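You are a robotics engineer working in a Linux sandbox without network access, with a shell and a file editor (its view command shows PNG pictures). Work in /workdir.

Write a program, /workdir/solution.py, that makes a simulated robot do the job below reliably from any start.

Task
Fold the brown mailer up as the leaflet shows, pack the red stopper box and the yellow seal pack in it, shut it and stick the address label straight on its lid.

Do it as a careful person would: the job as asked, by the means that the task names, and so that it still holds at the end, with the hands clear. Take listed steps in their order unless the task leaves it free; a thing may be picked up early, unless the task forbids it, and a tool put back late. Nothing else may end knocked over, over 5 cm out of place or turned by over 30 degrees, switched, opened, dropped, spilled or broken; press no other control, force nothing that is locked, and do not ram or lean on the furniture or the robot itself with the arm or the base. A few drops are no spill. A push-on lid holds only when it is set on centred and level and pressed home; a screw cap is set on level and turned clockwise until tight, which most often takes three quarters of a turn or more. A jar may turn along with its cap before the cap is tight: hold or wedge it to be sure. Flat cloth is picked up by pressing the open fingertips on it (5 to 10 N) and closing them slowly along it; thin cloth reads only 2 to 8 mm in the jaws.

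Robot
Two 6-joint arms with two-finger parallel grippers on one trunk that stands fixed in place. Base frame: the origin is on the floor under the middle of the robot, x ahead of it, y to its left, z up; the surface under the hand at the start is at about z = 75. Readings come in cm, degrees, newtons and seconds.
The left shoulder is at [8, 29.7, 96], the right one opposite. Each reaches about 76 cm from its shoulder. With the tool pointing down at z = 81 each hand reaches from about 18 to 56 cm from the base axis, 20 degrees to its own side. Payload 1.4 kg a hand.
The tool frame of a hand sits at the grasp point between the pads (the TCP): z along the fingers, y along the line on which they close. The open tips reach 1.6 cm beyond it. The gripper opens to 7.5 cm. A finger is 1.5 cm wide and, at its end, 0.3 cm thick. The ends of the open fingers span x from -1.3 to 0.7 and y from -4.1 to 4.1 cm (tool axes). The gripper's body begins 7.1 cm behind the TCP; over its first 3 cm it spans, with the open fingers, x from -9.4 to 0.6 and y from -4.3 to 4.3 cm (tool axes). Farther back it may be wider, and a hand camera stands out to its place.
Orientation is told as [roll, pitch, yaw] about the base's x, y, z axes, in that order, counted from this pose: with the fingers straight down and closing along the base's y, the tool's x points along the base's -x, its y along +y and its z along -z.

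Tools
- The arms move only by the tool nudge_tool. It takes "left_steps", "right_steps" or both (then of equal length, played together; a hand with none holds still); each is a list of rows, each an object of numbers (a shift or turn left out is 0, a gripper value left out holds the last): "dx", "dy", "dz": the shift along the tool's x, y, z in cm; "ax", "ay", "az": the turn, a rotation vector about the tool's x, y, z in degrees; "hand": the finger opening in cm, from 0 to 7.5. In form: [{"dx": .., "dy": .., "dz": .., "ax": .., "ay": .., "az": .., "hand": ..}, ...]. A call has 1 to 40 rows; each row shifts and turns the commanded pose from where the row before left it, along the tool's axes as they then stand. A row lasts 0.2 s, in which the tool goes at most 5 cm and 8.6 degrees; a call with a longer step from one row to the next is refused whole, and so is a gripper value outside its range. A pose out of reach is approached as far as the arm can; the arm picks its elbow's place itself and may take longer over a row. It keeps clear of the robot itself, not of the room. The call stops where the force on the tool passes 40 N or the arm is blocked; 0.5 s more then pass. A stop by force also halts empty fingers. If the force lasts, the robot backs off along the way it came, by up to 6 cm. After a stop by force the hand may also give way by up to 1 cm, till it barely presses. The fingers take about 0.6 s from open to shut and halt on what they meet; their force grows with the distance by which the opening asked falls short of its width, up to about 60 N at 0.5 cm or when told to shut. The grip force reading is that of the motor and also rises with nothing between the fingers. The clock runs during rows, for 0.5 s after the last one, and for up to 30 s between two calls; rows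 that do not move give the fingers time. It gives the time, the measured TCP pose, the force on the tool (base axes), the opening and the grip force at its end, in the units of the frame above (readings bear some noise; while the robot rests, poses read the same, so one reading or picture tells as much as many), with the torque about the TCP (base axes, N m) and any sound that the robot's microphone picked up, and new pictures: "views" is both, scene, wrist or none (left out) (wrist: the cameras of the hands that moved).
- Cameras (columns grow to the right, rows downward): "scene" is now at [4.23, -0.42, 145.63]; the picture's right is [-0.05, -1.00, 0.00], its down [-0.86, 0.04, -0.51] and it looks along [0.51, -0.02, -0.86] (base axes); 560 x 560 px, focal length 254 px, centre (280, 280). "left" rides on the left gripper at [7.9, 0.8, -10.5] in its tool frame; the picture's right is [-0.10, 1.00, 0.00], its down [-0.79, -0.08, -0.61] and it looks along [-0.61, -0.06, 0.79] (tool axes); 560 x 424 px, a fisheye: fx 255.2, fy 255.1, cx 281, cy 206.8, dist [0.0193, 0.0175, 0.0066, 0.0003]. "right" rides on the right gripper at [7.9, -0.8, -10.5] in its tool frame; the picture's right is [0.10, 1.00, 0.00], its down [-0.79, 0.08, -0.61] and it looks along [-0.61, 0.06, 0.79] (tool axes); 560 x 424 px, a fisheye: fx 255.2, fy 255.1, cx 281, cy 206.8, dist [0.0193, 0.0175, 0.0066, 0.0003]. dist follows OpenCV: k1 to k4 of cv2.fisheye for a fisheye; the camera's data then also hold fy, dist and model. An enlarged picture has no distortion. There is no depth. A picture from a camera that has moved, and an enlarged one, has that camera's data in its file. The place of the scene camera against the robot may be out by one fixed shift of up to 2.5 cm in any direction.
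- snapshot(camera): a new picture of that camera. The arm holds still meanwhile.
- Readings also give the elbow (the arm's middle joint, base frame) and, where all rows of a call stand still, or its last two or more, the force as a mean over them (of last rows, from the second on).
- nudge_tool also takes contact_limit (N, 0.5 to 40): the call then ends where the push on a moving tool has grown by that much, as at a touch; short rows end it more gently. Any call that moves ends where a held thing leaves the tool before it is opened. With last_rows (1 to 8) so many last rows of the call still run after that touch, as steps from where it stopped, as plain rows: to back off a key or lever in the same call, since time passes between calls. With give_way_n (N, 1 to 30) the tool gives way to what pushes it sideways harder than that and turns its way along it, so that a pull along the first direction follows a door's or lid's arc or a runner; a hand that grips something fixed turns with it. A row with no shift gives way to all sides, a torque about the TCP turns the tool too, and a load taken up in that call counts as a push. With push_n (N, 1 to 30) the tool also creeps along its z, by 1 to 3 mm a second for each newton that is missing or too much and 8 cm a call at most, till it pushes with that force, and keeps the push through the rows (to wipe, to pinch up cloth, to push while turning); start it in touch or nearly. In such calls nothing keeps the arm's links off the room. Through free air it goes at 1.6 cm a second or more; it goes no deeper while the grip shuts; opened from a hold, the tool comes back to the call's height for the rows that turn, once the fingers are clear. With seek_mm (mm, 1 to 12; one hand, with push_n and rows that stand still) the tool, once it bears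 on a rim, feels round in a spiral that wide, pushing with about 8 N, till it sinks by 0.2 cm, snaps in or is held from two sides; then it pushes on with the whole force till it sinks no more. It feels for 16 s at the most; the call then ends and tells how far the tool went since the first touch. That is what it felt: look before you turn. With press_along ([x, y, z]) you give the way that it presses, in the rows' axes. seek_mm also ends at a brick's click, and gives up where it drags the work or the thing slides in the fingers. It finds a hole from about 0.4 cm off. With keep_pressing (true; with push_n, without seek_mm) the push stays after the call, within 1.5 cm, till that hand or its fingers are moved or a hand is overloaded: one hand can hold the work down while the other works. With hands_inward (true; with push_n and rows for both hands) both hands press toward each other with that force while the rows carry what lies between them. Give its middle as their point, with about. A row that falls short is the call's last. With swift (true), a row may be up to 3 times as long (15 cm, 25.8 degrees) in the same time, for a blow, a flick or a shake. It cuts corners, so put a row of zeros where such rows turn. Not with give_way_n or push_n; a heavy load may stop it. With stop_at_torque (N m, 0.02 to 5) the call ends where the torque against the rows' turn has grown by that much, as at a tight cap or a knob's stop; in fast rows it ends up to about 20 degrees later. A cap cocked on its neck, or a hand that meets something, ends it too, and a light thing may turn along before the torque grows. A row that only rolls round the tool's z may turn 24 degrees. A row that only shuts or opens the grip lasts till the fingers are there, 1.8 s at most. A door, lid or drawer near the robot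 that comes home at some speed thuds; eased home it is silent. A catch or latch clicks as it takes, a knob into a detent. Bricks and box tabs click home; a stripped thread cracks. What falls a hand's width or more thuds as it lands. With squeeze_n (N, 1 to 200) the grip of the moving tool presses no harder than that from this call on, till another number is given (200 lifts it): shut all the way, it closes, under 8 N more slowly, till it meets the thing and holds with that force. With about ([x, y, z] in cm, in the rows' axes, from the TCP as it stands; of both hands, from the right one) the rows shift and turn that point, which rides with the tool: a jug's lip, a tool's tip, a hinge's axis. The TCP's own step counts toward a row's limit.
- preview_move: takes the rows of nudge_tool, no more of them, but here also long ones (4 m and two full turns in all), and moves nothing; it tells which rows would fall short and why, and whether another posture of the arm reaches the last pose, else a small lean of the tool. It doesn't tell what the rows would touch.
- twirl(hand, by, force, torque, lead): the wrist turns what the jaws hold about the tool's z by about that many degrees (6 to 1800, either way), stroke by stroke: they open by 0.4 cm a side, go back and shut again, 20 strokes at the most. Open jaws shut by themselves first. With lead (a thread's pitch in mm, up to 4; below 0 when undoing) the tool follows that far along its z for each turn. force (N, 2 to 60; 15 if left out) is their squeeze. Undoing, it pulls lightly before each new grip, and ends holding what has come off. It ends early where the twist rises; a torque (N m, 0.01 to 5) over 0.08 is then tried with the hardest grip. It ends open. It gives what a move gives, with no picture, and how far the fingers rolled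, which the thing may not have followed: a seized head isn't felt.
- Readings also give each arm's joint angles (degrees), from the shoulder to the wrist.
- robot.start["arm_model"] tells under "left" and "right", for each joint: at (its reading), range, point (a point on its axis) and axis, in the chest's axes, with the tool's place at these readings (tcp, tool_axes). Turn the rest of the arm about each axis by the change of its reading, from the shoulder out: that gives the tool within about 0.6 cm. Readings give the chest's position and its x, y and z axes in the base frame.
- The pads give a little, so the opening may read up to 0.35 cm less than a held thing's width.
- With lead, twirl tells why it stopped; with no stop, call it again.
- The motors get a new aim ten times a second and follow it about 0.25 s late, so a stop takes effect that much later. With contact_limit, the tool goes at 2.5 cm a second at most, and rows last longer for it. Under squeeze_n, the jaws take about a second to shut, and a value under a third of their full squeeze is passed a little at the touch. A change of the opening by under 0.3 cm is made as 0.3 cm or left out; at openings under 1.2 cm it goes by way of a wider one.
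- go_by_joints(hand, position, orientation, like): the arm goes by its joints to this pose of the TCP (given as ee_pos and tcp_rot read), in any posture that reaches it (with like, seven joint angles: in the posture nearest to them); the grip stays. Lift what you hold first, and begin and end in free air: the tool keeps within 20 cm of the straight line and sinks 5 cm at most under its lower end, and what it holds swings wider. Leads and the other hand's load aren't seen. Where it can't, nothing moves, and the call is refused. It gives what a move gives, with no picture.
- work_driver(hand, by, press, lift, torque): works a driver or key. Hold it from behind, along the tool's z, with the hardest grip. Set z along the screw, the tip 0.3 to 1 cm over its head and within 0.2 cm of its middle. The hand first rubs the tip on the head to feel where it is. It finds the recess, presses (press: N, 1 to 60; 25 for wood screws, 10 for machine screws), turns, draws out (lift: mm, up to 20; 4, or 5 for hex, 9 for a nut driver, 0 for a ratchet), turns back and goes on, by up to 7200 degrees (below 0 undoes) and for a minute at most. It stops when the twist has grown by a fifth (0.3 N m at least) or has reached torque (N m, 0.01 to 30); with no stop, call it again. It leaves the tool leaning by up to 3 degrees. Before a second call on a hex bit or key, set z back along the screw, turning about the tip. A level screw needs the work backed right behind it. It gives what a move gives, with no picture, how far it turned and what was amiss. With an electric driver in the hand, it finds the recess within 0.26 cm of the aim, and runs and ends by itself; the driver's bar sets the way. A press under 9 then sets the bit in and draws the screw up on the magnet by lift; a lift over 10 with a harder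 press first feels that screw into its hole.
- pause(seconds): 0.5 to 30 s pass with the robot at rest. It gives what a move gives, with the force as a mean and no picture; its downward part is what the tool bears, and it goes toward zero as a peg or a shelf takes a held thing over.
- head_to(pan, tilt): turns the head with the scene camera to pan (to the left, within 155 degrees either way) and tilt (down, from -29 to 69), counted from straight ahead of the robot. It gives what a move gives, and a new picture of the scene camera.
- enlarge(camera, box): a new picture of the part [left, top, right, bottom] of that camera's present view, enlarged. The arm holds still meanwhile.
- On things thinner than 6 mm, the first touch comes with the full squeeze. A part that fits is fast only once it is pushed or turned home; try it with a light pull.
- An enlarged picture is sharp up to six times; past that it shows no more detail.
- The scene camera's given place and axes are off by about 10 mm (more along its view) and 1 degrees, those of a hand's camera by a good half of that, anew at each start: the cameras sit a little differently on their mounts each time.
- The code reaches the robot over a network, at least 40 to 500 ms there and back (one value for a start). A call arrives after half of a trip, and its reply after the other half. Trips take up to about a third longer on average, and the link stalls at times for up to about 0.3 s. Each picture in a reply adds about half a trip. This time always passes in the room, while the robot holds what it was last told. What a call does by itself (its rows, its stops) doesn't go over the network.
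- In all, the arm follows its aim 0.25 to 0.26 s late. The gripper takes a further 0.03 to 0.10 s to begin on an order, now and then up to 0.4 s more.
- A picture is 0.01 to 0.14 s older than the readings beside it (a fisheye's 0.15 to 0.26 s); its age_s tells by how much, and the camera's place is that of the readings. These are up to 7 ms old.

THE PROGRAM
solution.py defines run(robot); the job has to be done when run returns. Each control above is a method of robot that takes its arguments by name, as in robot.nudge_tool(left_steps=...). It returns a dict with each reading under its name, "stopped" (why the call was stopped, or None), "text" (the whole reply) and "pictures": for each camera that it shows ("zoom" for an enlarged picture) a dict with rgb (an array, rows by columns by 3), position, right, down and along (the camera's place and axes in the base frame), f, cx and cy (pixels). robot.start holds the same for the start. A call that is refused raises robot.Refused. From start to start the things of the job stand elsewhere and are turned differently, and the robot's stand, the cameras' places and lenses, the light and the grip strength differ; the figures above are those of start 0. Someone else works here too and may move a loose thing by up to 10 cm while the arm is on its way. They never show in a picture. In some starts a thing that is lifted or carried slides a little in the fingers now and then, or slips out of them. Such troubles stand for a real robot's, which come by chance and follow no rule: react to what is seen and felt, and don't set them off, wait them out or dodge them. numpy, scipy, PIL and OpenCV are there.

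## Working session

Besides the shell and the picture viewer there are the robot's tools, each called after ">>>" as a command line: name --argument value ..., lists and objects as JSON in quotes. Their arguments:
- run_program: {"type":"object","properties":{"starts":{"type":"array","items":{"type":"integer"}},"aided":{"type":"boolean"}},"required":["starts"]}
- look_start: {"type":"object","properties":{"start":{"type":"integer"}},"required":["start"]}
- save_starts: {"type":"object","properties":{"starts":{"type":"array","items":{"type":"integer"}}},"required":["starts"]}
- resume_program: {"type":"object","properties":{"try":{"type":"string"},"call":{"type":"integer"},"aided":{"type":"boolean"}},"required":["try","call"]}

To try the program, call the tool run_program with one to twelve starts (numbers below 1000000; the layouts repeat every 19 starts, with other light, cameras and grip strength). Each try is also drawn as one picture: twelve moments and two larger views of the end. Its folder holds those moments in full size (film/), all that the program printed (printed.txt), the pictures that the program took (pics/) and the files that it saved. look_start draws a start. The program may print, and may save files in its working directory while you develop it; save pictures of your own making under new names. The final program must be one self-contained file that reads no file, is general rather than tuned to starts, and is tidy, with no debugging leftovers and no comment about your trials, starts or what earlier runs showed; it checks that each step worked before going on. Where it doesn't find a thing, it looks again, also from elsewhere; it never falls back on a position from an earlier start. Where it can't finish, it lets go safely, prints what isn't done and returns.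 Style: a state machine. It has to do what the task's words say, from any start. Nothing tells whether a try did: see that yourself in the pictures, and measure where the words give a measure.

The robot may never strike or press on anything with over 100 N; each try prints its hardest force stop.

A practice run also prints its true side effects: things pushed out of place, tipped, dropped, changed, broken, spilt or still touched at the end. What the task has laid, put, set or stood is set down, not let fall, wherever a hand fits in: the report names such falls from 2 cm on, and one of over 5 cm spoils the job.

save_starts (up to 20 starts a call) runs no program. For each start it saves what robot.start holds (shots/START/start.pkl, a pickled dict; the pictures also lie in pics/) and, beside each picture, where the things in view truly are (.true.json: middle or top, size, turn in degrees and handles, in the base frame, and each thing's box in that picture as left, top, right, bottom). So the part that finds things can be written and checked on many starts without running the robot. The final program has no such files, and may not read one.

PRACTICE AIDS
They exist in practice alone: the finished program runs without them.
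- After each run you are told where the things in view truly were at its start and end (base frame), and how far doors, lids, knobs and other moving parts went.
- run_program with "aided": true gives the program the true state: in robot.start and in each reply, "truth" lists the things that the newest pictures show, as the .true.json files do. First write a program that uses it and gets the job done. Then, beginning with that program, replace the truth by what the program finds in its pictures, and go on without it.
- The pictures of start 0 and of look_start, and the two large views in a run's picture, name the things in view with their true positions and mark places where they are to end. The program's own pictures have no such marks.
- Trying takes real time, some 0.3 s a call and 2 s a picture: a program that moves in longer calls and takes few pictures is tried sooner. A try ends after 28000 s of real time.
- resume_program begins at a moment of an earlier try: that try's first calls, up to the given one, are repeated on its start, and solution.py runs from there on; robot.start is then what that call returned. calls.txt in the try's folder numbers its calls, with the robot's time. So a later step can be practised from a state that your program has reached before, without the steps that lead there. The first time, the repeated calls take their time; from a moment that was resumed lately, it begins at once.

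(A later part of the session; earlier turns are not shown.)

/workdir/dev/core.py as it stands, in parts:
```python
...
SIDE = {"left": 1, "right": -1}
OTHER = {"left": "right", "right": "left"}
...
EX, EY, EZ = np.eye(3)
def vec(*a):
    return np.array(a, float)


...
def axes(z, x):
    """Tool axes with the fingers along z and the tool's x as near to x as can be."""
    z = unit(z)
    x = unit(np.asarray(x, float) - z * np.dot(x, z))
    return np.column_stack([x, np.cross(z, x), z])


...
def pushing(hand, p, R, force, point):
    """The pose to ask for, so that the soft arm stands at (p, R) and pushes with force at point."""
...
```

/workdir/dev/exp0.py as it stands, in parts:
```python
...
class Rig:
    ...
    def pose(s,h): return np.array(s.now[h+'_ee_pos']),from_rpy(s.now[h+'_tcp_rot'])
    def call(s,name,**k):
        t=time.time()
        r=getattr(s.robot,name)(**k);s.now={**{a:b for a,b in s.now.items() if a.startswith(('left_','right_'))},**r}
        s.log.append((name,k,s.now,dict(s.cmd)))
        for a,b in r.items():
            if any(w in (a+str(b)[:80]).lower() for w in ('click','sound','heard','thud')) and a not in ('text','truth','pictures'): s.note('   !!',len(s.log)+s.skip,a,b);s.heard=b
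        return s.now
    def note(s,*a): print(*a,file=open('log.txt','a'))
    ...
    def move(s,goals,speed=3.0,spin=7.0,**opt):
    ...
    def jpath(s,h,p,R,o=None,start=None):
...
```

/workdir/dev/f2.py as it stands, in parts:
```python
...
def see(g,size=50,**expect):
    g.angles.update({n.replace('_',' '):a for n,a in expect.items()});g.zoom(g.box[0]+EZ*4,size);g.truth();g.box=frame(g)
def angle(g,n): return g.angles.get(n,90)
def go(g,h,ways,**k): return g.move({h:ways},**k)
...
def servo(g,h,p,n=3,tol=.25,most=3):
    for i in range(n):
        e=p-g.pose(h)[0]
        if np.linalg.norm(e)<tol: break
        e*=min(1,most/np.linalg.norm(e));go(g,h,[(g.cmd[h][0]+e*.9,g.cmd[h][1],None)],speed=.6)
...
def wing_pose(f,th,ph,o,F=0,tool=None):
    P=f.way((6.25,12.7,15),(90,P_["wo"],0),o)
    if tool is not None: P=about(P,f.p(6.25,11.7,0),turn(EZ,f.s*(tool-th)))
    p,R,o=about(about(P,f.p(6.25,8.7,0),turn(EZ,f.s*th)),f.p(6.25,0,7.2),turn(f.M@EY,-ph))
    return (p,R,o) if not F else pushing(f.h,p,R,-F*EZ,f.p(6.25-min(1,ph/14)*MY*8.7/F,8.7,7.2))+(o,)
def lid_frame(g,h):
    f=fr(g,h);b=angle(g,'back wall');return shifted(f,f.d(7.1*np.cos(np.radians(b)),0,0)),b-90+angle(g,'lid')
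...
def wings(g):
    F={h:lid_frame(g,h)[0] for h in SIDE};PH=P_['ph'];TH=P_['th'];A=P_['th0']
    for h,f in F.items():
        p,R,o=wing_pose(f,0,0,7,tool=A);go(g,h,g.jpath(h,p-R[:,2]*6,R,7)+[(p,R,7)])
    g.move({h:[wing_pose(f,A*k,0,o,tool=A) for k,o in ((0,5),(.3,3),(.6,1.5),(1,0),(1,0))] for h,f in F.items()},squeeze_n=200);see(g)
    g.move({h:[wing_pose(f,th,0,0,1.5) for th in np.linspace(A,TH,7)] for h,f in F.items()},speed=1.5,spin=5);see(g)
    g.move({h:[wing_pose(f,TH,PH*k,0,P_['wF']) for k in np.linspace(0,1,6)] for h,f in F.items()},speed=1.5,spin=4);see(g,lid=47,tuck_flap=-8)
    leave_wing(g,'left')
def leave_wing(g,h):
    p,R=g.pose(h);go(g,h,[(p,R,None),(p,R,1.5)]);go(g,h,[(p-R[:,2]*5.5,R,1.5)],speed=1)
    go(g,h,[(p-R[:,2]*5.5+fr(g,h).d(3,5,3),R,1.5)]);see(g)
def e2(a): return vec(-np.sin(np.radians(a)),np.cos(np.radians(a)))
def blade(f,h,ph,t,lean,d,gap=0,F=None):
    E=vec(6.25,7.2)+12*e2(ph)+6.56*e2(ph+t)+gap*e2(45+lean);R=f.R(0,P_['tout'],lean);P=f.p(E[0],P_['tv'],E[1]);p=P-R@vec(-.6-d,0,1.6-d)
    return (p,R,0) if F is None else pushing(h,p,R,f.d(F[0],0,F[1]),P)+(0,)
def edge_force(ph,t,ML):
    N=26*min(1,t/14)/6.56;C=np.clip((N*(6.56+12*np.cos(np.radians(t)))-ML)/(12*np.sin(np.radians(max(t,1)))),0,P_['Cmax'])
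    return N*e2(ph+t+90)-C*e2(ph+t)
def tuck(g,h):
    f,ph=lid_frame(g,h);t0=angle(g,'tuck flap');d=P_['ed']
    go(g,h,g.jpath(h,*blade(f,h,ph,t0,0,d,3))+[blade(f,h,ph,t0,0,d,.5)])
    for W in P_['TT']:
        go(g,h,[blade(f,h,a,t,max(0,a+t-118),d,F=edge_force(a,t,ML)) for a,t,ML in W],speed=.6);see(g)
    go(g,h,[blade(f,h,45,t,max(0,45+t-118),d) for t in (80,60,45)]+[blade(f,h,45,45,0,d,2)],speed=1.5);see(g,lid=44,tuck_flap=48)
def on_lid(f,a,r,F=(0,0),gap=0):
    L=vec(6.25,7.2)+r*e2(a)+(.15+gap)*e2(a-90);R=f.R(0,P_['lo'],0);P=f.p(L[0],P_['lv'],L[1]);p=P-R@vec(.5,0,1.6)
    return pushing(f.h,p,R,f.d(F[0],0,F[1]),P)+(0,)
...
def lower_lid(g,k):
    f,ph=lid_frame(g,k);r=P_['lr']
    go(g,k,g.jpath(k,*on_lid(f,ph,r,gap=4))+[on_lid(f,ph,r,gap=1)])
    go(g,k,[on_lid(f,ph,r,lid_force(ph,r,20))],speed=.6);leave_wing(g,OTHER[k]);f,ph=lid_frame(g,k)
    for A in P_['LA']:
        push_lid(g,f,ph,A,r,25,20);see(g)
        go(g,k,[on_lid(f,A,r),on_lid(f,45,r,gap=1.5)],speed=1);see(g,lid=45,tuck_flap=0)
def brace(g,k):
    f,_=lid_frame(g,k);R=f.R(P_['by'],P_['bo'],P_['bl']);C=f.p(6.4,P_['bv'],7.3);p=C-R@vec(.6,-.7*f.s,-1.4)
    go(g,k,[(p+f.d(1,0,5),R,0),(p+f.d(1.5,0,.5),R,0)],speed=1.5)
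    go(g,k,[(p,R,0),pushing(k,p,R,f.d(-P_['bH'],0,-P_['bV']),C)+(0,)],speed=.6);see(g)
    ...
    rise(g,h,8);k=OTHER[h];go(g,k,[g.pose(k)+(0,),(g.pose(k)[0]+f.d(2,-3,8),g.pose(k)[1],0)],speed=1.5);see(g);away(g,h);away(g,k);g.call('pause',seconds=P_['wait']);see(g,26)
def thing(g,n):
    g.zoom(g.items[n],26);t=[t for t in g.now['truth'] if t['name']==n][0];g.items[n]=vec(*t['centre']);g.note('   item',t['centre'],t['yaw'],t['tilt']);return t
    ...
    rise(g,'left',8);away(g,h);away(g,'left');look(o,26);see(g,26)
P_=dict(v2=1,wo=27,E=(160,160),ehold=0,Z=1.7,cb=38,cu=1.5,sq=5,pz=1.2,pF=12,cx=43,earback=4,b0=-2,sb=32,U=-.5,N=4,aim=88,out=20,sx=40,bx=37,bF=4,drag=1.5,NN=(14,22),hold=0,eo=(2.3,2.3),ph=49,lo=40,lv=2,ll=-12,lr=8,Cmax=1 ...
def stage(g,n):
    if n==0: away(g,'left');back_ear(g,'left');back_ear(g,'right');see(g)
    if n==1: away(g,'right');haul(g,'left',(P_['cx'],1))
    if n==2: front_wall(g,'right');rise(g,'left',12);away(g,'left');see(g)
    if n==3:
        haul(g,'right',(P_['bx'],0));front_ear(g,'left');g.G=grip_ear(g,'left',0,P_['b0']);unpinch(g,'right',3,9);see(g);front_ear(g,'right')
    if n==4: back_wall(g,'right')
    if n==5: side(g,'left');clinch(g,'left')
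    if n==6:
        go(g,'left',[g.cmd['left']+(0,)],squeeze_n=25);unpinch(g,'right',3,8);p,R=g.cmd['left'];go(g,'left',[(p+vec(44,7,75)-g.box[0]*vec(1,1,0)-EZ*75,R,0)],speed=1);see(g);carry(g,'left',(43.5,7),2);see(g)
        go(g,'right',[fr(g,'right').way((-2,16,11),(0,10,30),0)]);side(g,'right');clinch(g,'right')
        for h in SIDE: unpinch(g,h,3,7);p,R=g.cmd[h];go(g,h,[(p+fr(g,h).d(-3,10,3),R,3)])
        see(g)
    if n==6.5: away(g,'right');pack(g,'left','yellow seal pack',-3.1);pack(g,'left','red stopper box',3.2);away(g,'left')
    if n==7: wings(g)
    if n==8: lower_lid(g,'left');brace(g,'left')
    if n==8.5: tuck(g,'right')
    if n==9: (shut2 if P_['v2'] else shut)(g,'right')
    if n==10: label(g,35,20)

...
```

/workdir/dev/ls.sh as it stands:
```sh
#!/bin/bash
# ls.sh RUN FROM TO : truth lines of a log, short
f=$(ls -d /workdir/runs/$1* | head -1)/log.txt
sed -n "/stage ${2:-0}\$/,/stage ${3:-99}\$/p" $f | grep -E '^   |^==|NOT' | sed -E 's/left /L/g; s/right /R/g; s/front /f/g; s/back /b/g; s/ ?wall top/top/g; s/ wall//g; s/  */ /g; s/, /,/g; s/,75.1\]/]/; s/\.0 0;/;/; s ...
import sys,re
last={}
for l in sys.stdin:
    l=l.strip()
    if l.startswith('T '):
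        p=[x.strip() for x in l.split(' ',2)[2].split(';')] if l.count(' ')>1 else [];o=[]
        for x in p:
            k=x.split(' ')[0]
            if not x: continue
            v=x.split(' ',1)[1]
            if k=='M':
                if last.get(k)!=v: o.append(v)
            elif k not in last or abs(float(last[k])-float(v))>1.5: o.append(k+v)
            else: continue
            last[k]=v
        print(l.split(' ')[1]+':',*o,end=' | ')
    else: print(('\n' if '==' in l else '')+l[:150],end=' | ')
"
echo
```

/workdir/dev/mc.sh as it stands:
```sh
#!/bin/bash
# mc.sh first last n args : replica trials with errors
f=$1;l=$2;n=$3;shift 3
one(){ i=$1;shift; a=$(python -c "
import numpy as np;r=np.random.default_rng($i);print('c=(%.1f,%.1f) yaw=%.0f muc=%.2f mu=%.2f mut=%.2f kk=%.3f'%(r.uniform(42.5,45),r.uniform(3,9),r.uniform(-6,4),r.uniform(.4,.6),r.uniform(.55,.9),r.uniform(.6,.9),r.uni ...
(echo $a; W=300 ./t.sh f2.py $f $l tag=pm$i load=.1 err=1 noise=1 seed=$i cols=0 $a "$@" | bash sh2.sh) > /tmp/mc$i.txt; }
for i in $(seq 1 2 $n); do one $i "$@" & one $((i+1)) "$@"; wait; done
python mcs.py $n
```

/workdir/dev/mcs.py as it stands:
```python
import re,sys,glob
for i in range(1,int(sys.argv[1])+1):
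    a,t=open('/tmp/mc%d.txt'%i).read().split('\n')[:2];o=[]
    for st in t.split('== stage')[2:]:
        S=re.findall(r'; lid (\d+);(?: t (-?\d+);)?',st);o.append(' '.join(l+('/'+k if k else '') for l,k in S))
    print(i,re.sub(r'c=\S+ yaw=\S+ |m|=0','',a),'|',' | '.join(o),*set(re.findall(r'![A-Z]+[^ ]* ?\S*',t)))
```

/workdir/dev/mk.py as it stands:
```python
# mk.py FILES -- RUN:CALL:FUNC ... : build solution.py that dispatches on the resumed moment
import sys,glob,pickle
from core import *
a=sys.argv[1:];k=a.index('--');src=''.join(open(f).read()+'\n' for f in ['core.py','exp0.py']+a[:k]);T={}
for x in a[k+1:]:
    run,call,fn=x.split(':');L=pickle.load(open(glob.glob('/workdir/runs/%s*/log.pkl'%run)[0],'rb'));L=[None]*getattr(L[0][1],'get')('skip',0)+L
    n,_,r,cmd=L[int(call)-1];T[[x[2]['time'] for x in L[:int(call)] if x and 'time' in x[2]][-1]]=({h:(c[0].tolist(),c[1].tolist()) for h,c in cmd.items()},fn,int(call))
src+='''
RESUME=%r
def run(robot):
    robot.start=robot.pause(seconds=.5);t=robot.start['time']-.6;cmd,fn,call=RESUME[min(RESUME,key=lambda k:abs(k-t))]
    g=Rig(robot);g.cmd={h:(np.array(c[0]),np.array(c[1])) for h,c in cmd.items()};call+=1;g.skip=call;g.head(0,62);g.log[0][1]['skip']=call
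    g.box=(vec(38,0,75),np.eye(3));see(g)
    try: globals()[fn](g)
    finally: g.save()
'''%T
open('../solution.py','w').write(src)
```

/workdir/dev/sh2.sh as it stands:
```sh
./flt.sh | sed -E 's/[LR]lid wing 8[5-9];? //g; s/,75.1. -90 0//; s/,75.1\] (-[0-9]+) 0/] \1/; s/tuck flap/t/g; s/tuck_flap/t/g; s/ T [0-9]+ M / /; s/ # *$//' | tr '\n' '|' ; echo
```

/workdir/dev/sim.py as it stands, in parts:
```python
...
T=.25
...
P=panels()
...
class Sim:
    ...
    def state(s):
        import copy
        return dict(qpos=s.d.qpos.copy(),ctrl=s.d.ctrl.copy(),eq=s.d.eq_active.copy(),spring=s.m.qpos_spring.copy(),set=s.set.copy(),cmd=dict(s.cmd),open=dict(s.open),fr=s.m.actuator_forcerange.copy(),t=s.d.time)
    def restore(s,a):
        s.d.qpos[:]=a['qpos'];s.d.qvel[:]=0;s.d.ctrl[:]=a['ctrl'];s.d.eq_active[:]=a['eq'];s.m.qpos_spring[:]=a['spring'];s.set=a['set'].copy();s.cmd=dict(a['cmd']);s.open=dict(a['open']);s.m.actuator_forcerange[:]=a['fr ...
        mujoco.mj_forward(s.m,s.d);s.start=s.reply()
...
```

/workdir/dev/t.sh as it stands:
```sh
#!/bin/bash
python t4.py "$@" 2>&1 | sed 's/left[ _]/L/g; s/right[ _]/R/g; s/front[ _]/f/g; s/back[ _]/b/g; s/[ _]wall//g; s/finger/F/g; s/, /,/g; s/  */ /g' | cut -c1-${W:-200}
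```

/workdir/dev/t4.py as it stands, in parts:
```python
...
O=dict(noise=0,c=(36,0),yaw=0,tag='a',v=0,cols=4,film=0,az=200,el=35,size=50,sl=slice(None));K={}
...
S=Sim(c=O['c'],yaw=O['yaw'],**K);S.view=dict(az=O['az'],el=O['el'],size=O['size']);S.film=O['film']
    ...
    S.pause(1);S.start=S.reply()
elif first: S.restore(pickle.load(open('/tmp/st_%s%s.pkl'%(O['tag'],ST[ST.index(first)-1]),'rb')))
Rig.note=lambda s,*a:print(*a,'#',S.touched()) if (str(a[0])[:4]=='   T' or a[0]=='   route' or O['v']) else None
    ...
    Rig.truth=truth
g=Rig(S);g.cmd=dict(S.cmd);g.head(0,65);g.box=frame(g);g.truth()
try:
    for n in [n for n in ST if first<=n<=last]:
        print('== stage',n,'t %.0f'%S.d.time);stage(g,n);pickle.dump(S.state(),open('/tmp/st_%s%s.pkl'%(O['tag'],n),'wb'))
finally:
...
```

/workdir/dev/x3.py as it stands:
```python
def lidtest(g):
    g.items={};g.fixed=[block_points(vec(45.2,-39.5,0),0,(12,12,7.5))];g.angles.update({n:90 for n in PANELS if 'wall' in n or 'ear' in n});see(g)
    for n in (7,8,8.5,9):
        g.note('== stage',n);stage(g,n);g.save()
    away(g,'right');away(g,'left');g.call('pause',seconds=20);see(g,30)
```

```bash
cd /workdir/dev; python - <<'E'
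s=open('f2.py').read()
a=s.index('def tuck(g,h):');b=s.index('def thing(')
s=s[:a]+'''def on_lid(f,a,r,F=(0,0),gap=0,v=2,R=None):
    L=vec(6.25,7.2)+r*e2(a)+(.15+gap)*e2(a-90);R=f.R(*(R or (P_['ly'],P_['lo'],0)));P=f.p(L[0],v,L[1]);p=P-R@vec(.4,0,1.6)
    return pushing(f.h,p,R,f.d(F[0],0,F[1]),P)+(0,)
def hold_lid(g,k):
    f,ph=lid_frame(g,k);r=P_['r2']
    go(g,k,g.jpath(k,*on_lid(f,ph,r,gap=5))+[on_lid(f,ph,r,gap=1.5)]);servo(g,k,on_lid(f,ph,r,gap=1.5)[0],1);f.o=f.o+g.cmd[k][0]-on_lid(f,ph,r,gap=1.5)[0]
    go(g,k,[on_lid(f,ph,r),on_lid(f,ph,r,(-2.5,-P_['V4']))],speed=.5);see(g);g.hold=f,ph
    leave_wing(g,OTHER[k])
def holding(g,H,V=0,a=None):
    f,ph=g.hold;return on_lid(f,a or ph,P_['r2'],(-2.5-H,-P_['V4']-V))
def pinch_tuck(f,ph,t,o,back=0,F=(0,0)):
    K=vec(6.25,7.2)+12*e2(ph);d=e2(ph+t);P=K+5.2*d;sg=np.radians(P_['sg'])
    D=f.d(d[0],0,d[1]);W=f.d(0,1,0);R=axes(-np.cos(sg)*W-np.sin(sg)*D,W*np.sin(sg)-D*np.cos(sg));p=f.p(P[0],P_['pv'],P[1])-R[:,2]*back
    return pushing(f.h,p,R,f.d(F[0],0,F[1]),p)+(o,)
def crease_tuck(g,h):
    f,ph=lid_frame(g,h);t0=angle(g,'tuck flap');A=P_['pa'];T=P_['al']-A
    go(g,h,g.jpath(h,*pinch_tuck(f,ph,t0,4,6))+[pinch_tuck(f,ph,t0,4)]);go(g,h,[pinch_tuck(f,ph,t0,0)],squeeze_n=200);see(g)
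    go(g,h,[pinch_tuck(f,ph+(A-ph)*x,t0+(T-t0)*x,0,F=-1.5*min(1,2*x)*e2(A+90)) for x in np.linspace(0,1,5)],speed=.8,spin=4);see(g)
    go(g,h,[pinch_tuck(f,A,T/2,0),pinch_tuck(f,A,T/2,2),pinch_tuck(f,A,T/2,2,6)],speed=1.5);see(g,lid=A,tuck_flap=12)
def tuck(g,h):
    f,ph=lid_frame(g,h);t0=angle(g,'tuck flap');d=P_['ed'];k=OTHER[h]
    go(g,h,g.jpath(h,*blade(f,h,ph,t0,0,d,3))+[blade(f,h,ph,t0,0,d,.5)])
    for W in P_['TT']:
        g.move({h:[blade(f,h,a,t,max(0,a+t-118),d,F=edge_force(a,t,ML,x)) for a,t,ML,x in W],k:[holding(g,P_['H4']*x) for a,t,ML,x in W]},speed=.6);see(g)
    g.move({h:[blade(f,h,45,t,max(0,45+t-118),d) for t in (80,60,45)]+[blade(f,h,45,45,0,d,2)],k:[holding(g,0)]},speed=1.5);see(g,lid=45,tuck_flap=48)
def on_tuck(f,ph,t,N=0,C=0,gap=0):
    d=P_['d2'];L=vec(6.25,7.2)+12*e2(ph)+d*e2(ph+t)-(.15+gap)*e2(ph+t+90);F=N*e2(ph+t+90)+C*e2(ph+t)
    R=f.R(0,P_['tout'],np.interp(ph+t,(100,180),(0,P_['L2'])));P=f.p(L[0],P_['tv'],L[1]);p=P-R@vec(-.6,0,1.6)
    return pushing(f.h,p,R,f.d(F[0],0,F[1]),P)+(0,)
def shut(g,h):
    k=OTHER[h];T=P_['T2'];N=26/P_['d2'];f,ph=lid_frame(g,h);t0=angle(g,'tuck flap');A=min(ph,48)
    go(g,h,[on_tuck(f,ph,t0,gap=3),on_tuck(f,ph,t0,gap=.5)],speed=1.5);X=np.linspace(0,1,6)
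    g.move({h:[on_tuck(f,ph+(A-ph)*x,t0+(T-t0)*x,N*x,-P_['C2']*np.sin(np.pi*x)**.5) for x in X*.9999],k:[holding(g,P_['H4']*x*x) for x in X]},speed=.8,spin=4);see(g)
    for i in range(2):
        p,R=g.pose(h);f=lid_frame(g,h)[0];e=(f.M.T@(on_tuck(f,A,T)[0]-p))[[0,2]]@e2(A+T+90);g.note('   T short %.1f N %.1f'%(e,N))
        if abs(e)<.3: break
        N+=e/.7;go(g,h,[on_tuck(f,A,T,N)],speed=.5);see(g)
    for AA in ((A+3,57),(63,P_['A3'])):
        g.move({k:[holding(g,P_['H4'],P_['V5'],a) for a in AA],h:[on_tuck(f,a,T,N,P_['C3']) for a in AA]},speed=.5,spin=3);see(g)
    p,R=g.pose(h);g.move({h:[(p+f.d(-1,0,.5),R,0),(p+f.d(-3,1,7),R,0)],k:[holding(g,0,P_['V5'],70)]},speed=1);see(g,lid=68);f,ph=lid_frame(g,h);R=(0,30,5)
    go(g,h,[on_lid(f,ph,9.5,gap=3,R=R),on_lid(f,ph,9.5,gap=.5,R=R)],speed=1.5)
    g.move({h:[on_lid(f,ph,9.5,(-1,-6),R=R),on_lid(f,90,9.5,(0,-8),R=R),on_lid(f,90,9.5,(0,-15),R=R)],k:[holding(g,-1,0,ph),holding(g,-2.5,0,90)]},speed=.6);see(g)
    g.move({x:[(g.pose(x)[0]+EZ*z,g.pose(x)[1],0) for z in (0,6)] for x in SIDE},speed=1.5);g.call('pause',seconds=2);see(g)
'''+s[b:]
s=s.replace('''def edge_force(ph,t,ML):
    N=26*min(1,t/14)/6.56;''','''def edge_force(ph,t,ML,x):
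    N=26*x/6.56;''')
import re
s=re.sub(r"TT=\(\(\(50.*?20\)\)\)","TT=(((47,22,12,.35),(48,32,15,.8),(49,42,15,1)),((48,55,12,1),(46,70,10,1)),((45,85,5,1),(44,100,5,1)))",s)
s=s.replace("P_=dict(v2=1,","P_=dict(ly=40,sg=75,pv=3,pa=45,al=80,").replace("r2=3.3,V4=7,","r2=2.8,V4=6.5,").replace("C2=0,","C2=1.5,").replace("V5=12","V5=6")
s=s.replace("if n==8: lower_lid(g,'left');brace(g,'left')","if n==8: crease_tuck(g,'right')").replace("if n==7: wings(g)","if n==7: wings(g);hold_lid(g,'left')").replace("(shut2 if P_['v2'] else shut)","shut")
open('f2.py','w').write(s)
s=open('t4.py').read()
s=s.replace("pickle.dump(S.state(),","pickle.dump({**S.state(),'hold':getattr(g,'hold',0)},").replace("elif first: S.restore(pickle.load(open('/tmp/st_%s%s.pkl'%(O['tag'],ST[ST.index(first)-1]),'rb')))","elif first: old=pickle.load(open('/tmp/st_%s%s.pkl'%(O['tag'],ST[ST.index(first)-1]),'rb'));S.restore(old)").replace("g=Rig(S);","g=Rig(S);g.hold=globals().get('old',{}).get('hold');")
open('t4.py','w').write(s)
E
time W=300 ./t.sh f2.py 7 9 tag=p c='(43,7)' yaw=0 load=.1 muc=.5 az=90 el=0 size=36 cols=6 | bash sh2.sh | cut -c1-3000
```

```text
 [43.0,7.0;|== stage 7 t 1| [43.3,7.1; Llid wing 19; Rlid wing 19 # LFa|Llid_wing 44,RFa|Rlid_wing 45| [43.1,6.9; lid 1; t -6; Llid wing 94; Rlid wing 95 # LFa|Llid_wing 36,RFa|Rlid_wing 55,RFb|t 2,LFb|t 1| [43.4,7.0; lid 49; t -7; Llid wing 95; Rlid wing 95 # LFb|t 2,RFb|t 2,LFa|Llid_wing 44,RFa|Rlid_wing 43| [44.6,7.3,75.8] -96 4; lid 49; t -5; # LFb|t 2,LFa|Llid_wing 18,RFa|Rlid_wing 31,RFb|t 2| route 4 0 0.3| [43.5,7.1] -91; lid 49; t -7; Rlid wing 94 # RFb|t 2,RFa|Rlid_wing 38,LFa|lid 11| [43.4,7.1; lid 46; # LFa|lid 12,RFb|t 3,RFa|Rlid_wing 18|== stage 8 t 39| route 4 0 0.1| [43.4,7.1; lid 45; t 1; # LFa|lid 16,RFa|t 11,RFb|t 10| [43.4,7.1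; lid 43; t 36; # LFa|lid 7,RFa|t 13,RFb|t 22| [43.4,7.1] -91; lid 43; t 13; # LFa|lid 6,RFa|t 10,RFb|t 9|== stage 8.5 t 52| route 4 0 0.1| [43.4,7.1] -91; lid 43; t 50; # LFa|lid 7,RFa|t 8| [43.4,7.1] -91; lid 43; t 73; # LFa|lid 7,RFa|t 7| [43.4,7.1] -91; lid 43; t 102; # LFa|lid 7,RFa|t 5| [43.4,7.1] -91; lid 43; t 51; # LFa|lid 7,RFa|t 4|== stage 9 t 66| [43.4,7.1] -91; lid 43; t 118; # LFa|lid 7,RFa|t 8| T short -0.1 N 6.5| [43.4,7.1] -91; lid 43; t 128; # LFa|lid 12,RFa|t 6| [43.4,7.1] -91; lid 44; t 131; # LFa|lid 13,RFa|t 6| [43.4,7.1] -91; lid 43; t 69; # LFa|lid 13,RFa|t 4| [43.4,7.1] -91; lid 87; t 62; # LFa|lid 11,lid|RFa 16| [43.4,7.1] -91; lid 74; t 69; # LFa|lid 7,lid|RFa 16|
real	0m49.505s
user	0m47.645s
sys	0m0.267s
```

View /tmp/a.png

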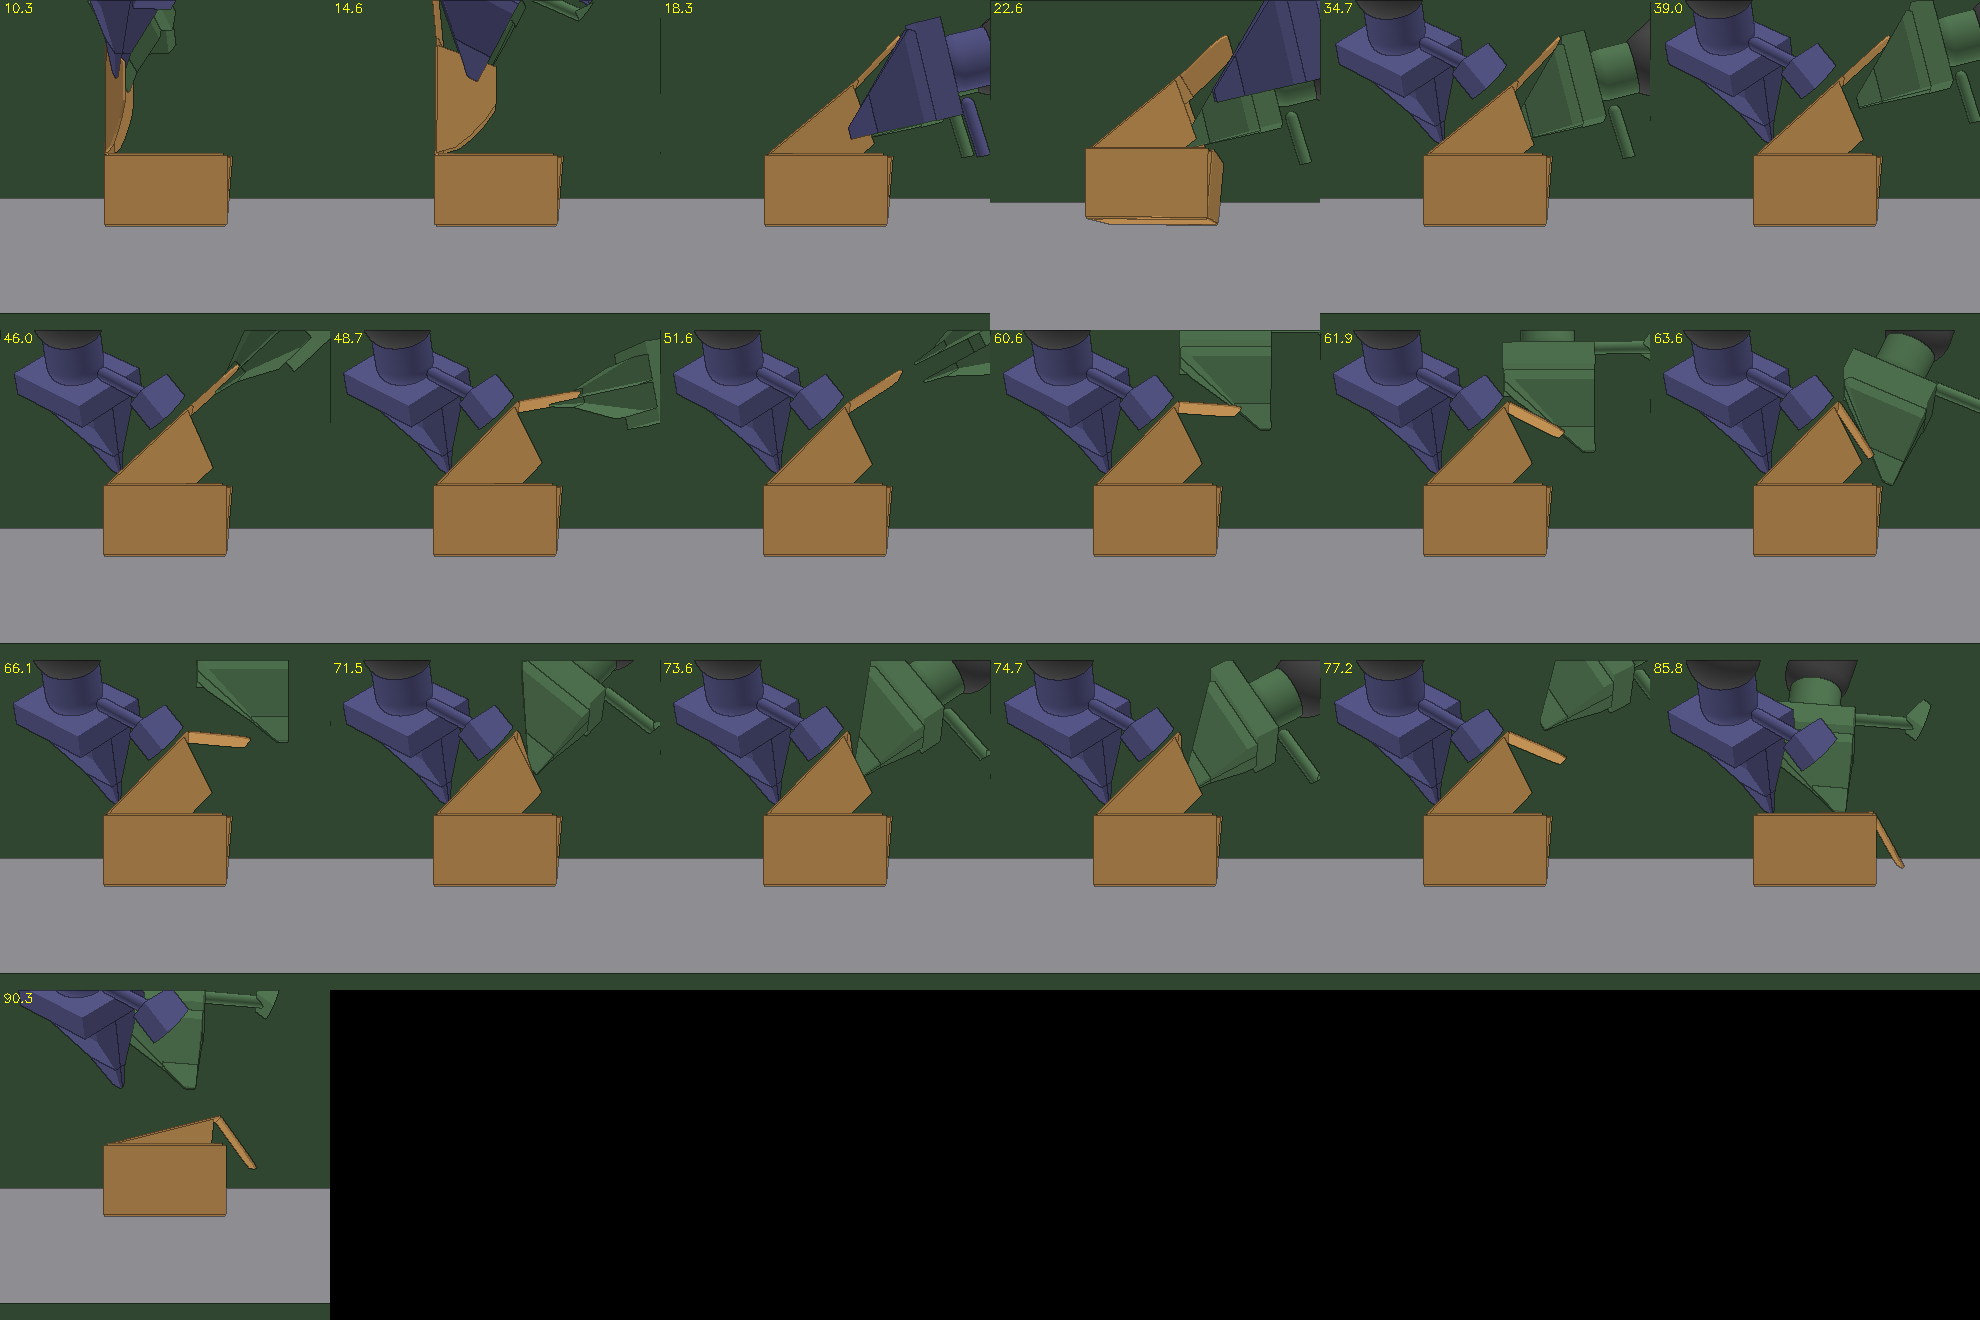

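```bash
cd /workdir/dev; python - <<'E'
s=open('f2.py').read()
s=s.replace("r2=2.8,V4=6.5,","r2=4.3,V4=4.5,").replace("V5=6","V5=8").replace("(-2.5,-P_['V4'])","(-2,-P_['V4'])").replace("(-2.5-H,","(-2-H,").replace("H4=2.5","H4=2")
s=s.replace("k:[holding(g,P_['H4']*x*x) for x in X]","k:[holding(g,P_['H4']*x*x,1.5*x*x) for x in X]")
s=s.replace("    leave_wing(g,'left')\n","    g.lid=F['left'],PH-2;go(g,'right',[wing_pose(F['right'],TH,PH,0,P_['wF2'])]);leave_wing(g,'left')\n").replace("    f,ph=lid_frame(g,k);r=P_['r2']\n","    f,ph=g.lid;r=P_['r2']\n").replace("wF=2.5","wF=2.5,wF2=5")
open('f2.py','w').write(s)
E
sed -i "s/'RFa.lid//" mcs.py; ./mc.sh 7 9 12
```

```text
1 uc.59 u.66 ut.73 kk.072 | 47/-1 44/34 44/12 | 45/47 45/69 45/101 45/51 | 45/112 59/110 68/111 68/99 91/89 90/89 !GUARD left|link-upp|
2 uc.42 u.76 ut.82 kk.060 | 47/1 42/36 43/13 | 45/53 45/75 45/106 45/54 | 45/122 56/124 67/119 67/100 91/89 90/89
3 uc.52 u.58 ut.73 kk.066 | 47/1 46/30 45/10 | 45/38 45/66 45/100 45/50 | 45/121 45/120 56/118 67/118 67/100 91/89 90/89
4 uc.42 u.76 ut.71 kk.071 | 45/2 45/33 44/11 | 50/41 50/63 50/101 50/51 | 50/121 66/108 71/115 70/99 91/89 90/89
5 uc.46 u.57 ut.72 kk.064 | 49/-1 44/33 45/11 | 45/44 45/67 45/98 45/49 | 45/118 60/116 70/117 69/99 91/89 90/89
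6 uc.47 u.90 ut.79 kk.069 | 51/1 43/37 44/13 | 48/44 48/66 48/100 48/50 | 48/119 66/108 71/114 70/99 91/89 90/89
7 uc.45 u.66 ut.86 kk.057 | 47/1 46/32 46/11 | 46/46 46/73 46/106 46/54 | 46/117 59/115 67/117 68/99 91/89 90/89
8 uc.56 u.85 ut.72 kk.065 | 46/1 43/33 43/11 | 45/51 45/74 45/106 45/54 | 45/123 45/123 45/127 68/112 74/113 73/98 91/89 90/89
9 uc.56 u.80 ut.87 kk.072 | 48 46/33 46/11 | 48/39 48/62 48/97 48/48 | 48/112 48/112 64/104 70/109 70/99 91/89 90/89
10 uc.43 u.73 ut.64 kk.069 | 48/1 43/37 44/13 | 49/41 49/62 49/97 49/49 | 49/112 49/115 64/109 71/113 71/99 91/89 90/89
11 uc.41 u.60 ut.88 kk.058 | 49/2 42/37 44/14 | 47/50 47/72 47/104 47/53 | 47/123 63/113 72/115 71/99 91/89 90/89
12 uc.44 u.67 ut.67 kk.069 | 49/1 45/32 45/11 | 48/33 49/54 49/88 49/43 | 49/109 63/102 68/106 68/99 91/89 90/89 !GUARD left|link-uppe|
```

```bash
cd /workdir/dev; sed -i 's/V5=8/V5=6.5/' f2.py
python mk.py f2.py x3.py -- 028_start28:202:lidtest 028_start47:136:lidtest && python -c "
import ast;ast.parse(open('../solution.py').read());print('ok')"
```

```text
ok
```

>>> resume_program --try "028_start28" --call 202 --aided true

```text
start 28: the program ran to its end; ended at 476 s after 63 calls; force stops 0; side effects: none; picture: runs/029_start28/film.png
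truly, at the start (base frame, cm): brown mailer middle [35.9, -0.1, 75.1], turned -85.0 degrees; red stopper box middle [49.5, 30.2, 76.4], turned 166.0 degrees; brown mailer inside top [36.3, 0.0, 75.3], turned -85.0 degrees; yellow seal pack middle [71.4, 25.8, 75.9], turned 138.0 degrees; address label middle [41.0, -39.5, 82.5], turned -91.0 degrees; brown mailer right front ear middle [27.5, -13.1, 75.1], turned to -0.0 degrees (shut 90.0, open 0.0); brown mailer right outer wall middle [37.1, -13.4, 75.1], turned to 0.0 degrees (shut 90.0, open 0.0); brown mailer right wall top middle [37.5, -17.3, 75.1], turned to 0.0 degrees (shut 90.0, open 0.0); brown mailer right inner wall middle [37.8, -21.1, 75.1], turned to 0.0 degrees (shut 90.0, open 0.0); brown mailer front wall middle [26.2, -0.9, 75.1], turned to 0.0 degrees (shut 90.0, open 0.0); brown mailer right back ear middle [46.5, -11.4, 75.1], turned to 0.0 degrees (shut 90.0, open 0.0); brown mailer back wall middle [45.5, 0.8, 75.1], turned to -0.0 degrees (shut 90.0, open 0.0); brown mailer left front ear middle [25.2, 11.3, 75.1], turned to -0.0 degrees (shut 90.0, open 0.0); brown mailer right lid wing middle [56.1, -9.6, 75.1], turned to 0.0 degrees (shut 90.0, open 0.0); brown mailer left outer wall middle [34.6, 13.3, 75.1], turned to 0.0 degrees (shut 90.0, open 0.0); brown mailer lid middle [55.0, 1.7, 75.1], turned to -0.0 degrees (shut 90.0, open 0.0)
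truly, at the end (base frame, cm): brown mailer middle [41.6, 6.5, 75.1], turned -43.0 degrees; red stopper box middle [39.4, 9.4, 76.7], turned -133.0 degrees; brown mailer inside top [41.9, 6.8, 75.3], turned -43.0 degrees; yellow seal pack middle [44.5, 4.1, 76.2], turned -134.0 degrees; address label middle [41.0, -39.5, 82.5], turned -91.0 degrees; brown mailer left lid wing middle [35.8, 15.6, 87.5], turned to 49.2 degrees (shut 90.0, open 0.0); brown mailer left wall top middle [34.7, 13.0, 82.3], turned to 87.7 degrees (shut 90.0, open 0.0); brown mailer left back ear middle [37.0, 15.5, 78.6], turned to 89.5 degrees (shut 90.0, open 0.0); brown mailer left outer wall middle [34.4, 13.3, 78.7], turned to 89.6 degrees (shut 90.0, open 0.0); brown mailer left inner wall middle [34.9, 12.8, 78.8], turned to 91.7 degrees (shut 90.0, open 0.0); brown mailer left front ear middle [32.3, 10.5, 78.6], turned to 89.5 degrees (shut 90.0, open 0.0); brown mailer lid middle [44.8, 9.9, 88.0], turned to 16.0 degrees (shut 90.0, open 0.0); brown mailer tuck flap middle [41.5, 6.4, 93.3], turned to 83.0 degrees (shut 90.0, open 0.0); label feeder middle [45.0, -39.6, 78.7], turned -91.0 degrees; brown mailer back wall middle [45.8, 11.1, 78.7], turned to 89.5 degrees (shut 90.0, open 0.0); brown mailer front wall middle [37.4, 2.0, 78.7], turned to 89.2 degrees (shut 90.0, open 0.0)
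truly, parts that move: brown mailer right front ear turns from 90 (shut) to 0 (open) degrees: -0 at the start, -63.8 to 158.8 on the way, 89.5 at the end; brown mailer right outer wall turns from 90 (shut) to 0 (open) degrees: 0 at the start, -0.4 to 90.3 on the way, 89.6 at the end; brown mailer right wall top turns from 90 (shut) to 0 (open) degrees: 0 at the start, 0 to 99.6 on the way, 88.8 at the end; brown mailer right inner wall turns from 90 (shut) to 0 (open) degrees: 0 at the start, 0 to 108.2 on the way, 90.7 at the end; brown mailer front wall turns from 90 (shut) to 0 (open) degrees: 0 at the start, 0 to 157.9 on the way, 89.2 at the end; brown mailer right back ear turns from 90 (shut) to 0 (open) degrees: 0 at the start, 0 to 172 on the way, 89.5 at the end; brown mailer back wall turns from 90 (shut) to 0 (open) degrees: -0 at the start, -1.2 to 91.1 on the way, 89.5 at the end; brown mailer left front ear turns from 90 (shut) to 0 (open) degrees: -0 at the start, -63.8 to 160.5 on the way, 89.5 at the end
```

```bash
cd /workdir/dev; ./ls.sh 029_start28 7 | cut -c1-2500; grep -av '^   ' ../runs/029_start28/log.txt | cut -c1-125 | sed -n '4,24p'
```

```text
== stage 7 | 210: [44.3,8.7,75.2] -88 Rwing20 Lwing15 Rtop89 Ltop88 Rbear90 Lbear90 lid1 Router90 Louter90 Rinner91 Linner92 | 212: [44.1,8.8,75.2] -90 Rwing92 Lwing92 lid-1 t-13 | 214: [44.0,8.7,75.2] -89 Lfear90 Rfear90 | 219: Rwing94 Lwing88 lid47 fwall89 | route 4 0 0.2 | 222: [43.9,8.6] -89 bwall91 | 226: [41.7,8.8] -90 lid38 Rwing88 | 
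== stage 8 | route 4 0 0.5 | 229: [41.6,8.8] -91 t-6 | 231: [41.5,8.8,75.2] -90 t38 lid41 | 233: [41.4,8.8] -90 t16 | 
== stage 8.5 | route 4 0 0.1 | 236: [41.4,8.8,75.2] -90 t46 | 238: [41.4,8.8] -90 t70 | 240: t100 | 242: lid39 t51 | 
== stage 9 | 245: t116 lid37 | short: -0.5N 6.5 | 247: | short: -0.6N 5.7 | 249: | 251: [41.1,8.8] -89 | 253: | 255: t67 lid31 | 258: [42.7,7.2] -47 lid17 t143 Lwing49 | 261: [41.7,6.7,76.3] -43.0 11 lid15 t97 Rwing54 | 265: [41.6,6.5] -43 t83 | 
209 left t 360.8 at [48.27 22.36 91.31] err [ 0.29  0.26 -0.12] [-0.  -0.2 -0.2] F [2.5, 2.0, 1.2] o 0.2 room 34
209 right t 360.8 at [49.26 -4.05 91.26] err [ 0.36  0.12 -0.17] [ 0.3 -0.1  0.3] F [3.3, 0.3, 2.5] o 0.2 room 33
211 left t 365.4 at [45.36 16.87 91.56] err [ 0.89 -0.4   0.75] [-1.8 -2.7 -0.5] F [-1.0, 1.7, 0.9] o 0.2 room 52
211 right t 365.4 at [4.587e+01 6.000e-02 9.134e+01] err [ 0.7  -0.29  0.65] [-0.4 -1.5  0.5] F [-1.6, -3.2, 0.2] o 0.2 room 
213 left t 369.4 at [39.55 16.65 85.01] err [ 0.68 -0.77  1.88] [-4.4 -3.6 -0.2] F [-3.7, 2.7, 6.9] o 0.22 room 12
213 right t 369.4 at [40.5   0.16 84.63] err [0.79 0.34 1.49] [ 1.4 -2.  -1.4] F [2.0, 0.9, 1.8] o 0.2 room 32
215 right t 370.4 at [40.47  0.22 84.55] err [1.52 1.11 3.13] [ 4.7 -4.8 -2.1] F [2.1, 1.3, 4.9] o 0.2 room 33
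216 left t 371.6 at [39.55 16.66 85.15] err [-0.01 -0.01  0.14] [-0.4 -0.1 -0.3] F [-0.6, -0.6, -1.4] o 1.52 room 12
217 left t 373.4 at [34.19 16.52 86.39] err [-0.04  0.14  0.04] [ 0.1  0.  -0.5] F [0.3, -0.2, 0.4] o 1.52 room 4
218 left t 374.6 at [36.74 21.62 89.49] err [-0.41  0.19  0.14] [-0.  -0.  -0.1] F [0.1, -2.1, 0.8] o 1.52 room 3
220 left t 381.5 at [48.16 11.91 87.6 ] err [-0.09  0.12 -0.13] [ 0.1  0.5 -0.2] F [-0.7, -0.8, -0.6] o 0.0 room 35
221 left t 384.1 at [47.36 11.99 86.3 ] err [ 1.93 -0.42  1.51] [-2.4 -5.4 -0.1] F [5.6, -0.7, 3.6] o 0.0 room 41
223 right t 385.7 at [40.6   0.14 84.67] err [ 0.16 -0.1   0.11] [-0.1  0.  -0.6] F [0.6, 0.5, -1.0] o 1.5 room 32
224 right t 387.5 at [35.27  0.6  85.78] err [ 0.15  0.29 -0.17] [-0.   0.4  0.1] F [0.8, 0.6, -1.0] o 1.5 room 26
225 right t 388.7 at [38.04 -4.4  88.77] err [-0.17  0.23 -0.18] [ 0.   0.4 -0.1] F [0.4, 2.2, -0.2] o 1.5 room 33
== stage 8
227 right t 395.6 at [37.39  6.12 96.06] err [-0.15  0.32  0.11] [ 0.2  0.  -0. ] F [-0.1, 1.0, 1.2] o 4.0 room 48
228 right t 396.6 at [37.57  6.18 96.24] err [0.03 0.38 0.29] [ 0.4 -0.5 -0.1] F [0.6, 3.7, 1.3] o 0.2 room 48
230 right t 400.5 at [34.42  6.37 92.03] err [-0.03  0.6  -0.13] [-0.8  1.1  0.9] F [-1.3, 0.8, 0.0] o 0.2 room 33
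232 right t 403.3 at [29.78  4.53 95.72] err [ 0.2   0.28 -0.04] [-0.2  0.4  0.1] F [0.6, -0.5, 0.0] o 2.0 room 38
== stage 8.5
```

```bash
cd /workdir/dev; grep -av '^   ' ../runs/029_start28/log.txt | cut -c1-125 | sed -n '25,44p' | grep -a 'left\|24[4-9]\|25[0-4]' | sed 's/ o 0.*//'; ls ../runs/029_start28/pics | tail -32 | grep png | tr '\n' ' '; cat mont.py
```

```text
235 left t 412.8 at [46.07 12.08 85.71] err [ 2.   -0.23  0.96] [-1.6 -5.4  0.2] F [4.2, -0.8, 2.2]
237 left t 414.4 at [46.05 12.08 85.71] err [ 1.98 -0.23  0.96] [-1.6 -5.4  0.2] F [3.4, 0.1, 3.0]
239 left t 416.3 at [46.11 12.07 85.72] err [ 2.04 -0.24  0.97] [-1.7 -5.5  0.1] F [3.4, -0.8, 3.0]
241 left t 419.1 at [46.32 12.24 85.62] err [ 0.89 -0.17  0.83] [-1.  -2.6 -0.1] F [1.7, -0.1, 0.4]
244 right t 425.1 at [37.27  7.66 88.9 ] err [-1.65  1.29  0.12] [1.5 3.  3.2] F [-1.5, 1.7, 1.6]
244 left t 425.1 at [46.41 12.27 85.41] err [ 2.51 -0.3   1.2 ] [-1.9 -6.7  0.1] F [5.1, 0.2, 2.0]
246 right t 426.1 at [37.26  7.68 88.85] err [-1.37  1.18  0.12] [1.4 2.4 2.8] F [-2.0, 1.0, 2.1]
248 right t 427.0 at [37.2   7.7  88.89] err [-1.15  1.05  0.18] [1.2 2.  2.2] F [-3.2, -1.5, 0.4]
250 left t 429.6 at [47.15 12.88 83.79] err [ 4.43 -0.62  1.83] [ -3.2 -11.    0.1] F [4.9, -0.2, 4.2]
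250 right t 429.6 at [36.09  7.04 85.57] err [-0.55  0.48  0.2 ] [0.3 1.1 1.1] F [-1.5, 0.2, 2.1]
252 left t 431.1 at [47.1  12.89 83.75] err [ 4.83 -0.62  2.4 ] [ -3.3 -11.8   0.1] F [6.4, -0.2, 6.3]
252 right t 431.1 at [36.3   7.27 84.34] err [-0.22  0.43  0.42] [0.5 0.5 0.8] F [-2.5, -2.9, 1.9]
254 right t 433.7 at [33.35  6.29 91.04] err [ 0.05  0.02 -0.3 ] [-0.4  0.5  0.3] F [0.6, 0.8, -1.1]
267_zoom.png 269_zoom.png 271_zoom.png 274_zoom.png 276_zoom.png 278_zoom.png 281_zoom.png 284_zoom.png 286_zoom.png 288_zoom.png 290_zoom.png 292_zoom.png 294_zoom.png 298_zoom.png 301_zoom.png 306_zoom.png import sys,glob
from PIL import Image,ImageDraw
def mont(files,out='/tmp/a.png',cols=3,size=560):
    rows=(len(files)+cols-1)//cols
    ims=[Image.open(f).convert('RGB') for f in files]
    ims=[i.resize((size,int(size*i.height/i.width)),Image.LANCZOS) for i in ims]
    hh=max(i.height for i in ims)
    W=Image.new('RGB',(cols*size,rows*hh))
    for i,(f,im) in enumerate(zip(files,ims)):
        ImageDraw.Draw(im).text((3,3),f.split('/')[-1][:-4],fill=(255,255,0))
        W.paste(im,(i%cols*size,i//cols*hh))
    W.save(out)
if __name__=='__main__':
    run=sorted(glob.glob('/workdir/runs/%s*'%sys.argv[1]))[0]
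    f=sorted(glob.glob(run+'/pics/*%s.png'%sys.argv[2]))
    print(len(f))
    f=eval('f[%s]'%sys.argv[3]) if ',' not in sys.argv[3] else [f[i] for i in eval(sys.argv[3])]
    mont(f,cols=int(sys.argv[4]) if len(sys.argv)>4 else 3,size=int(sys.argv[5]) if len(sys.argv)>5 else 560)
```

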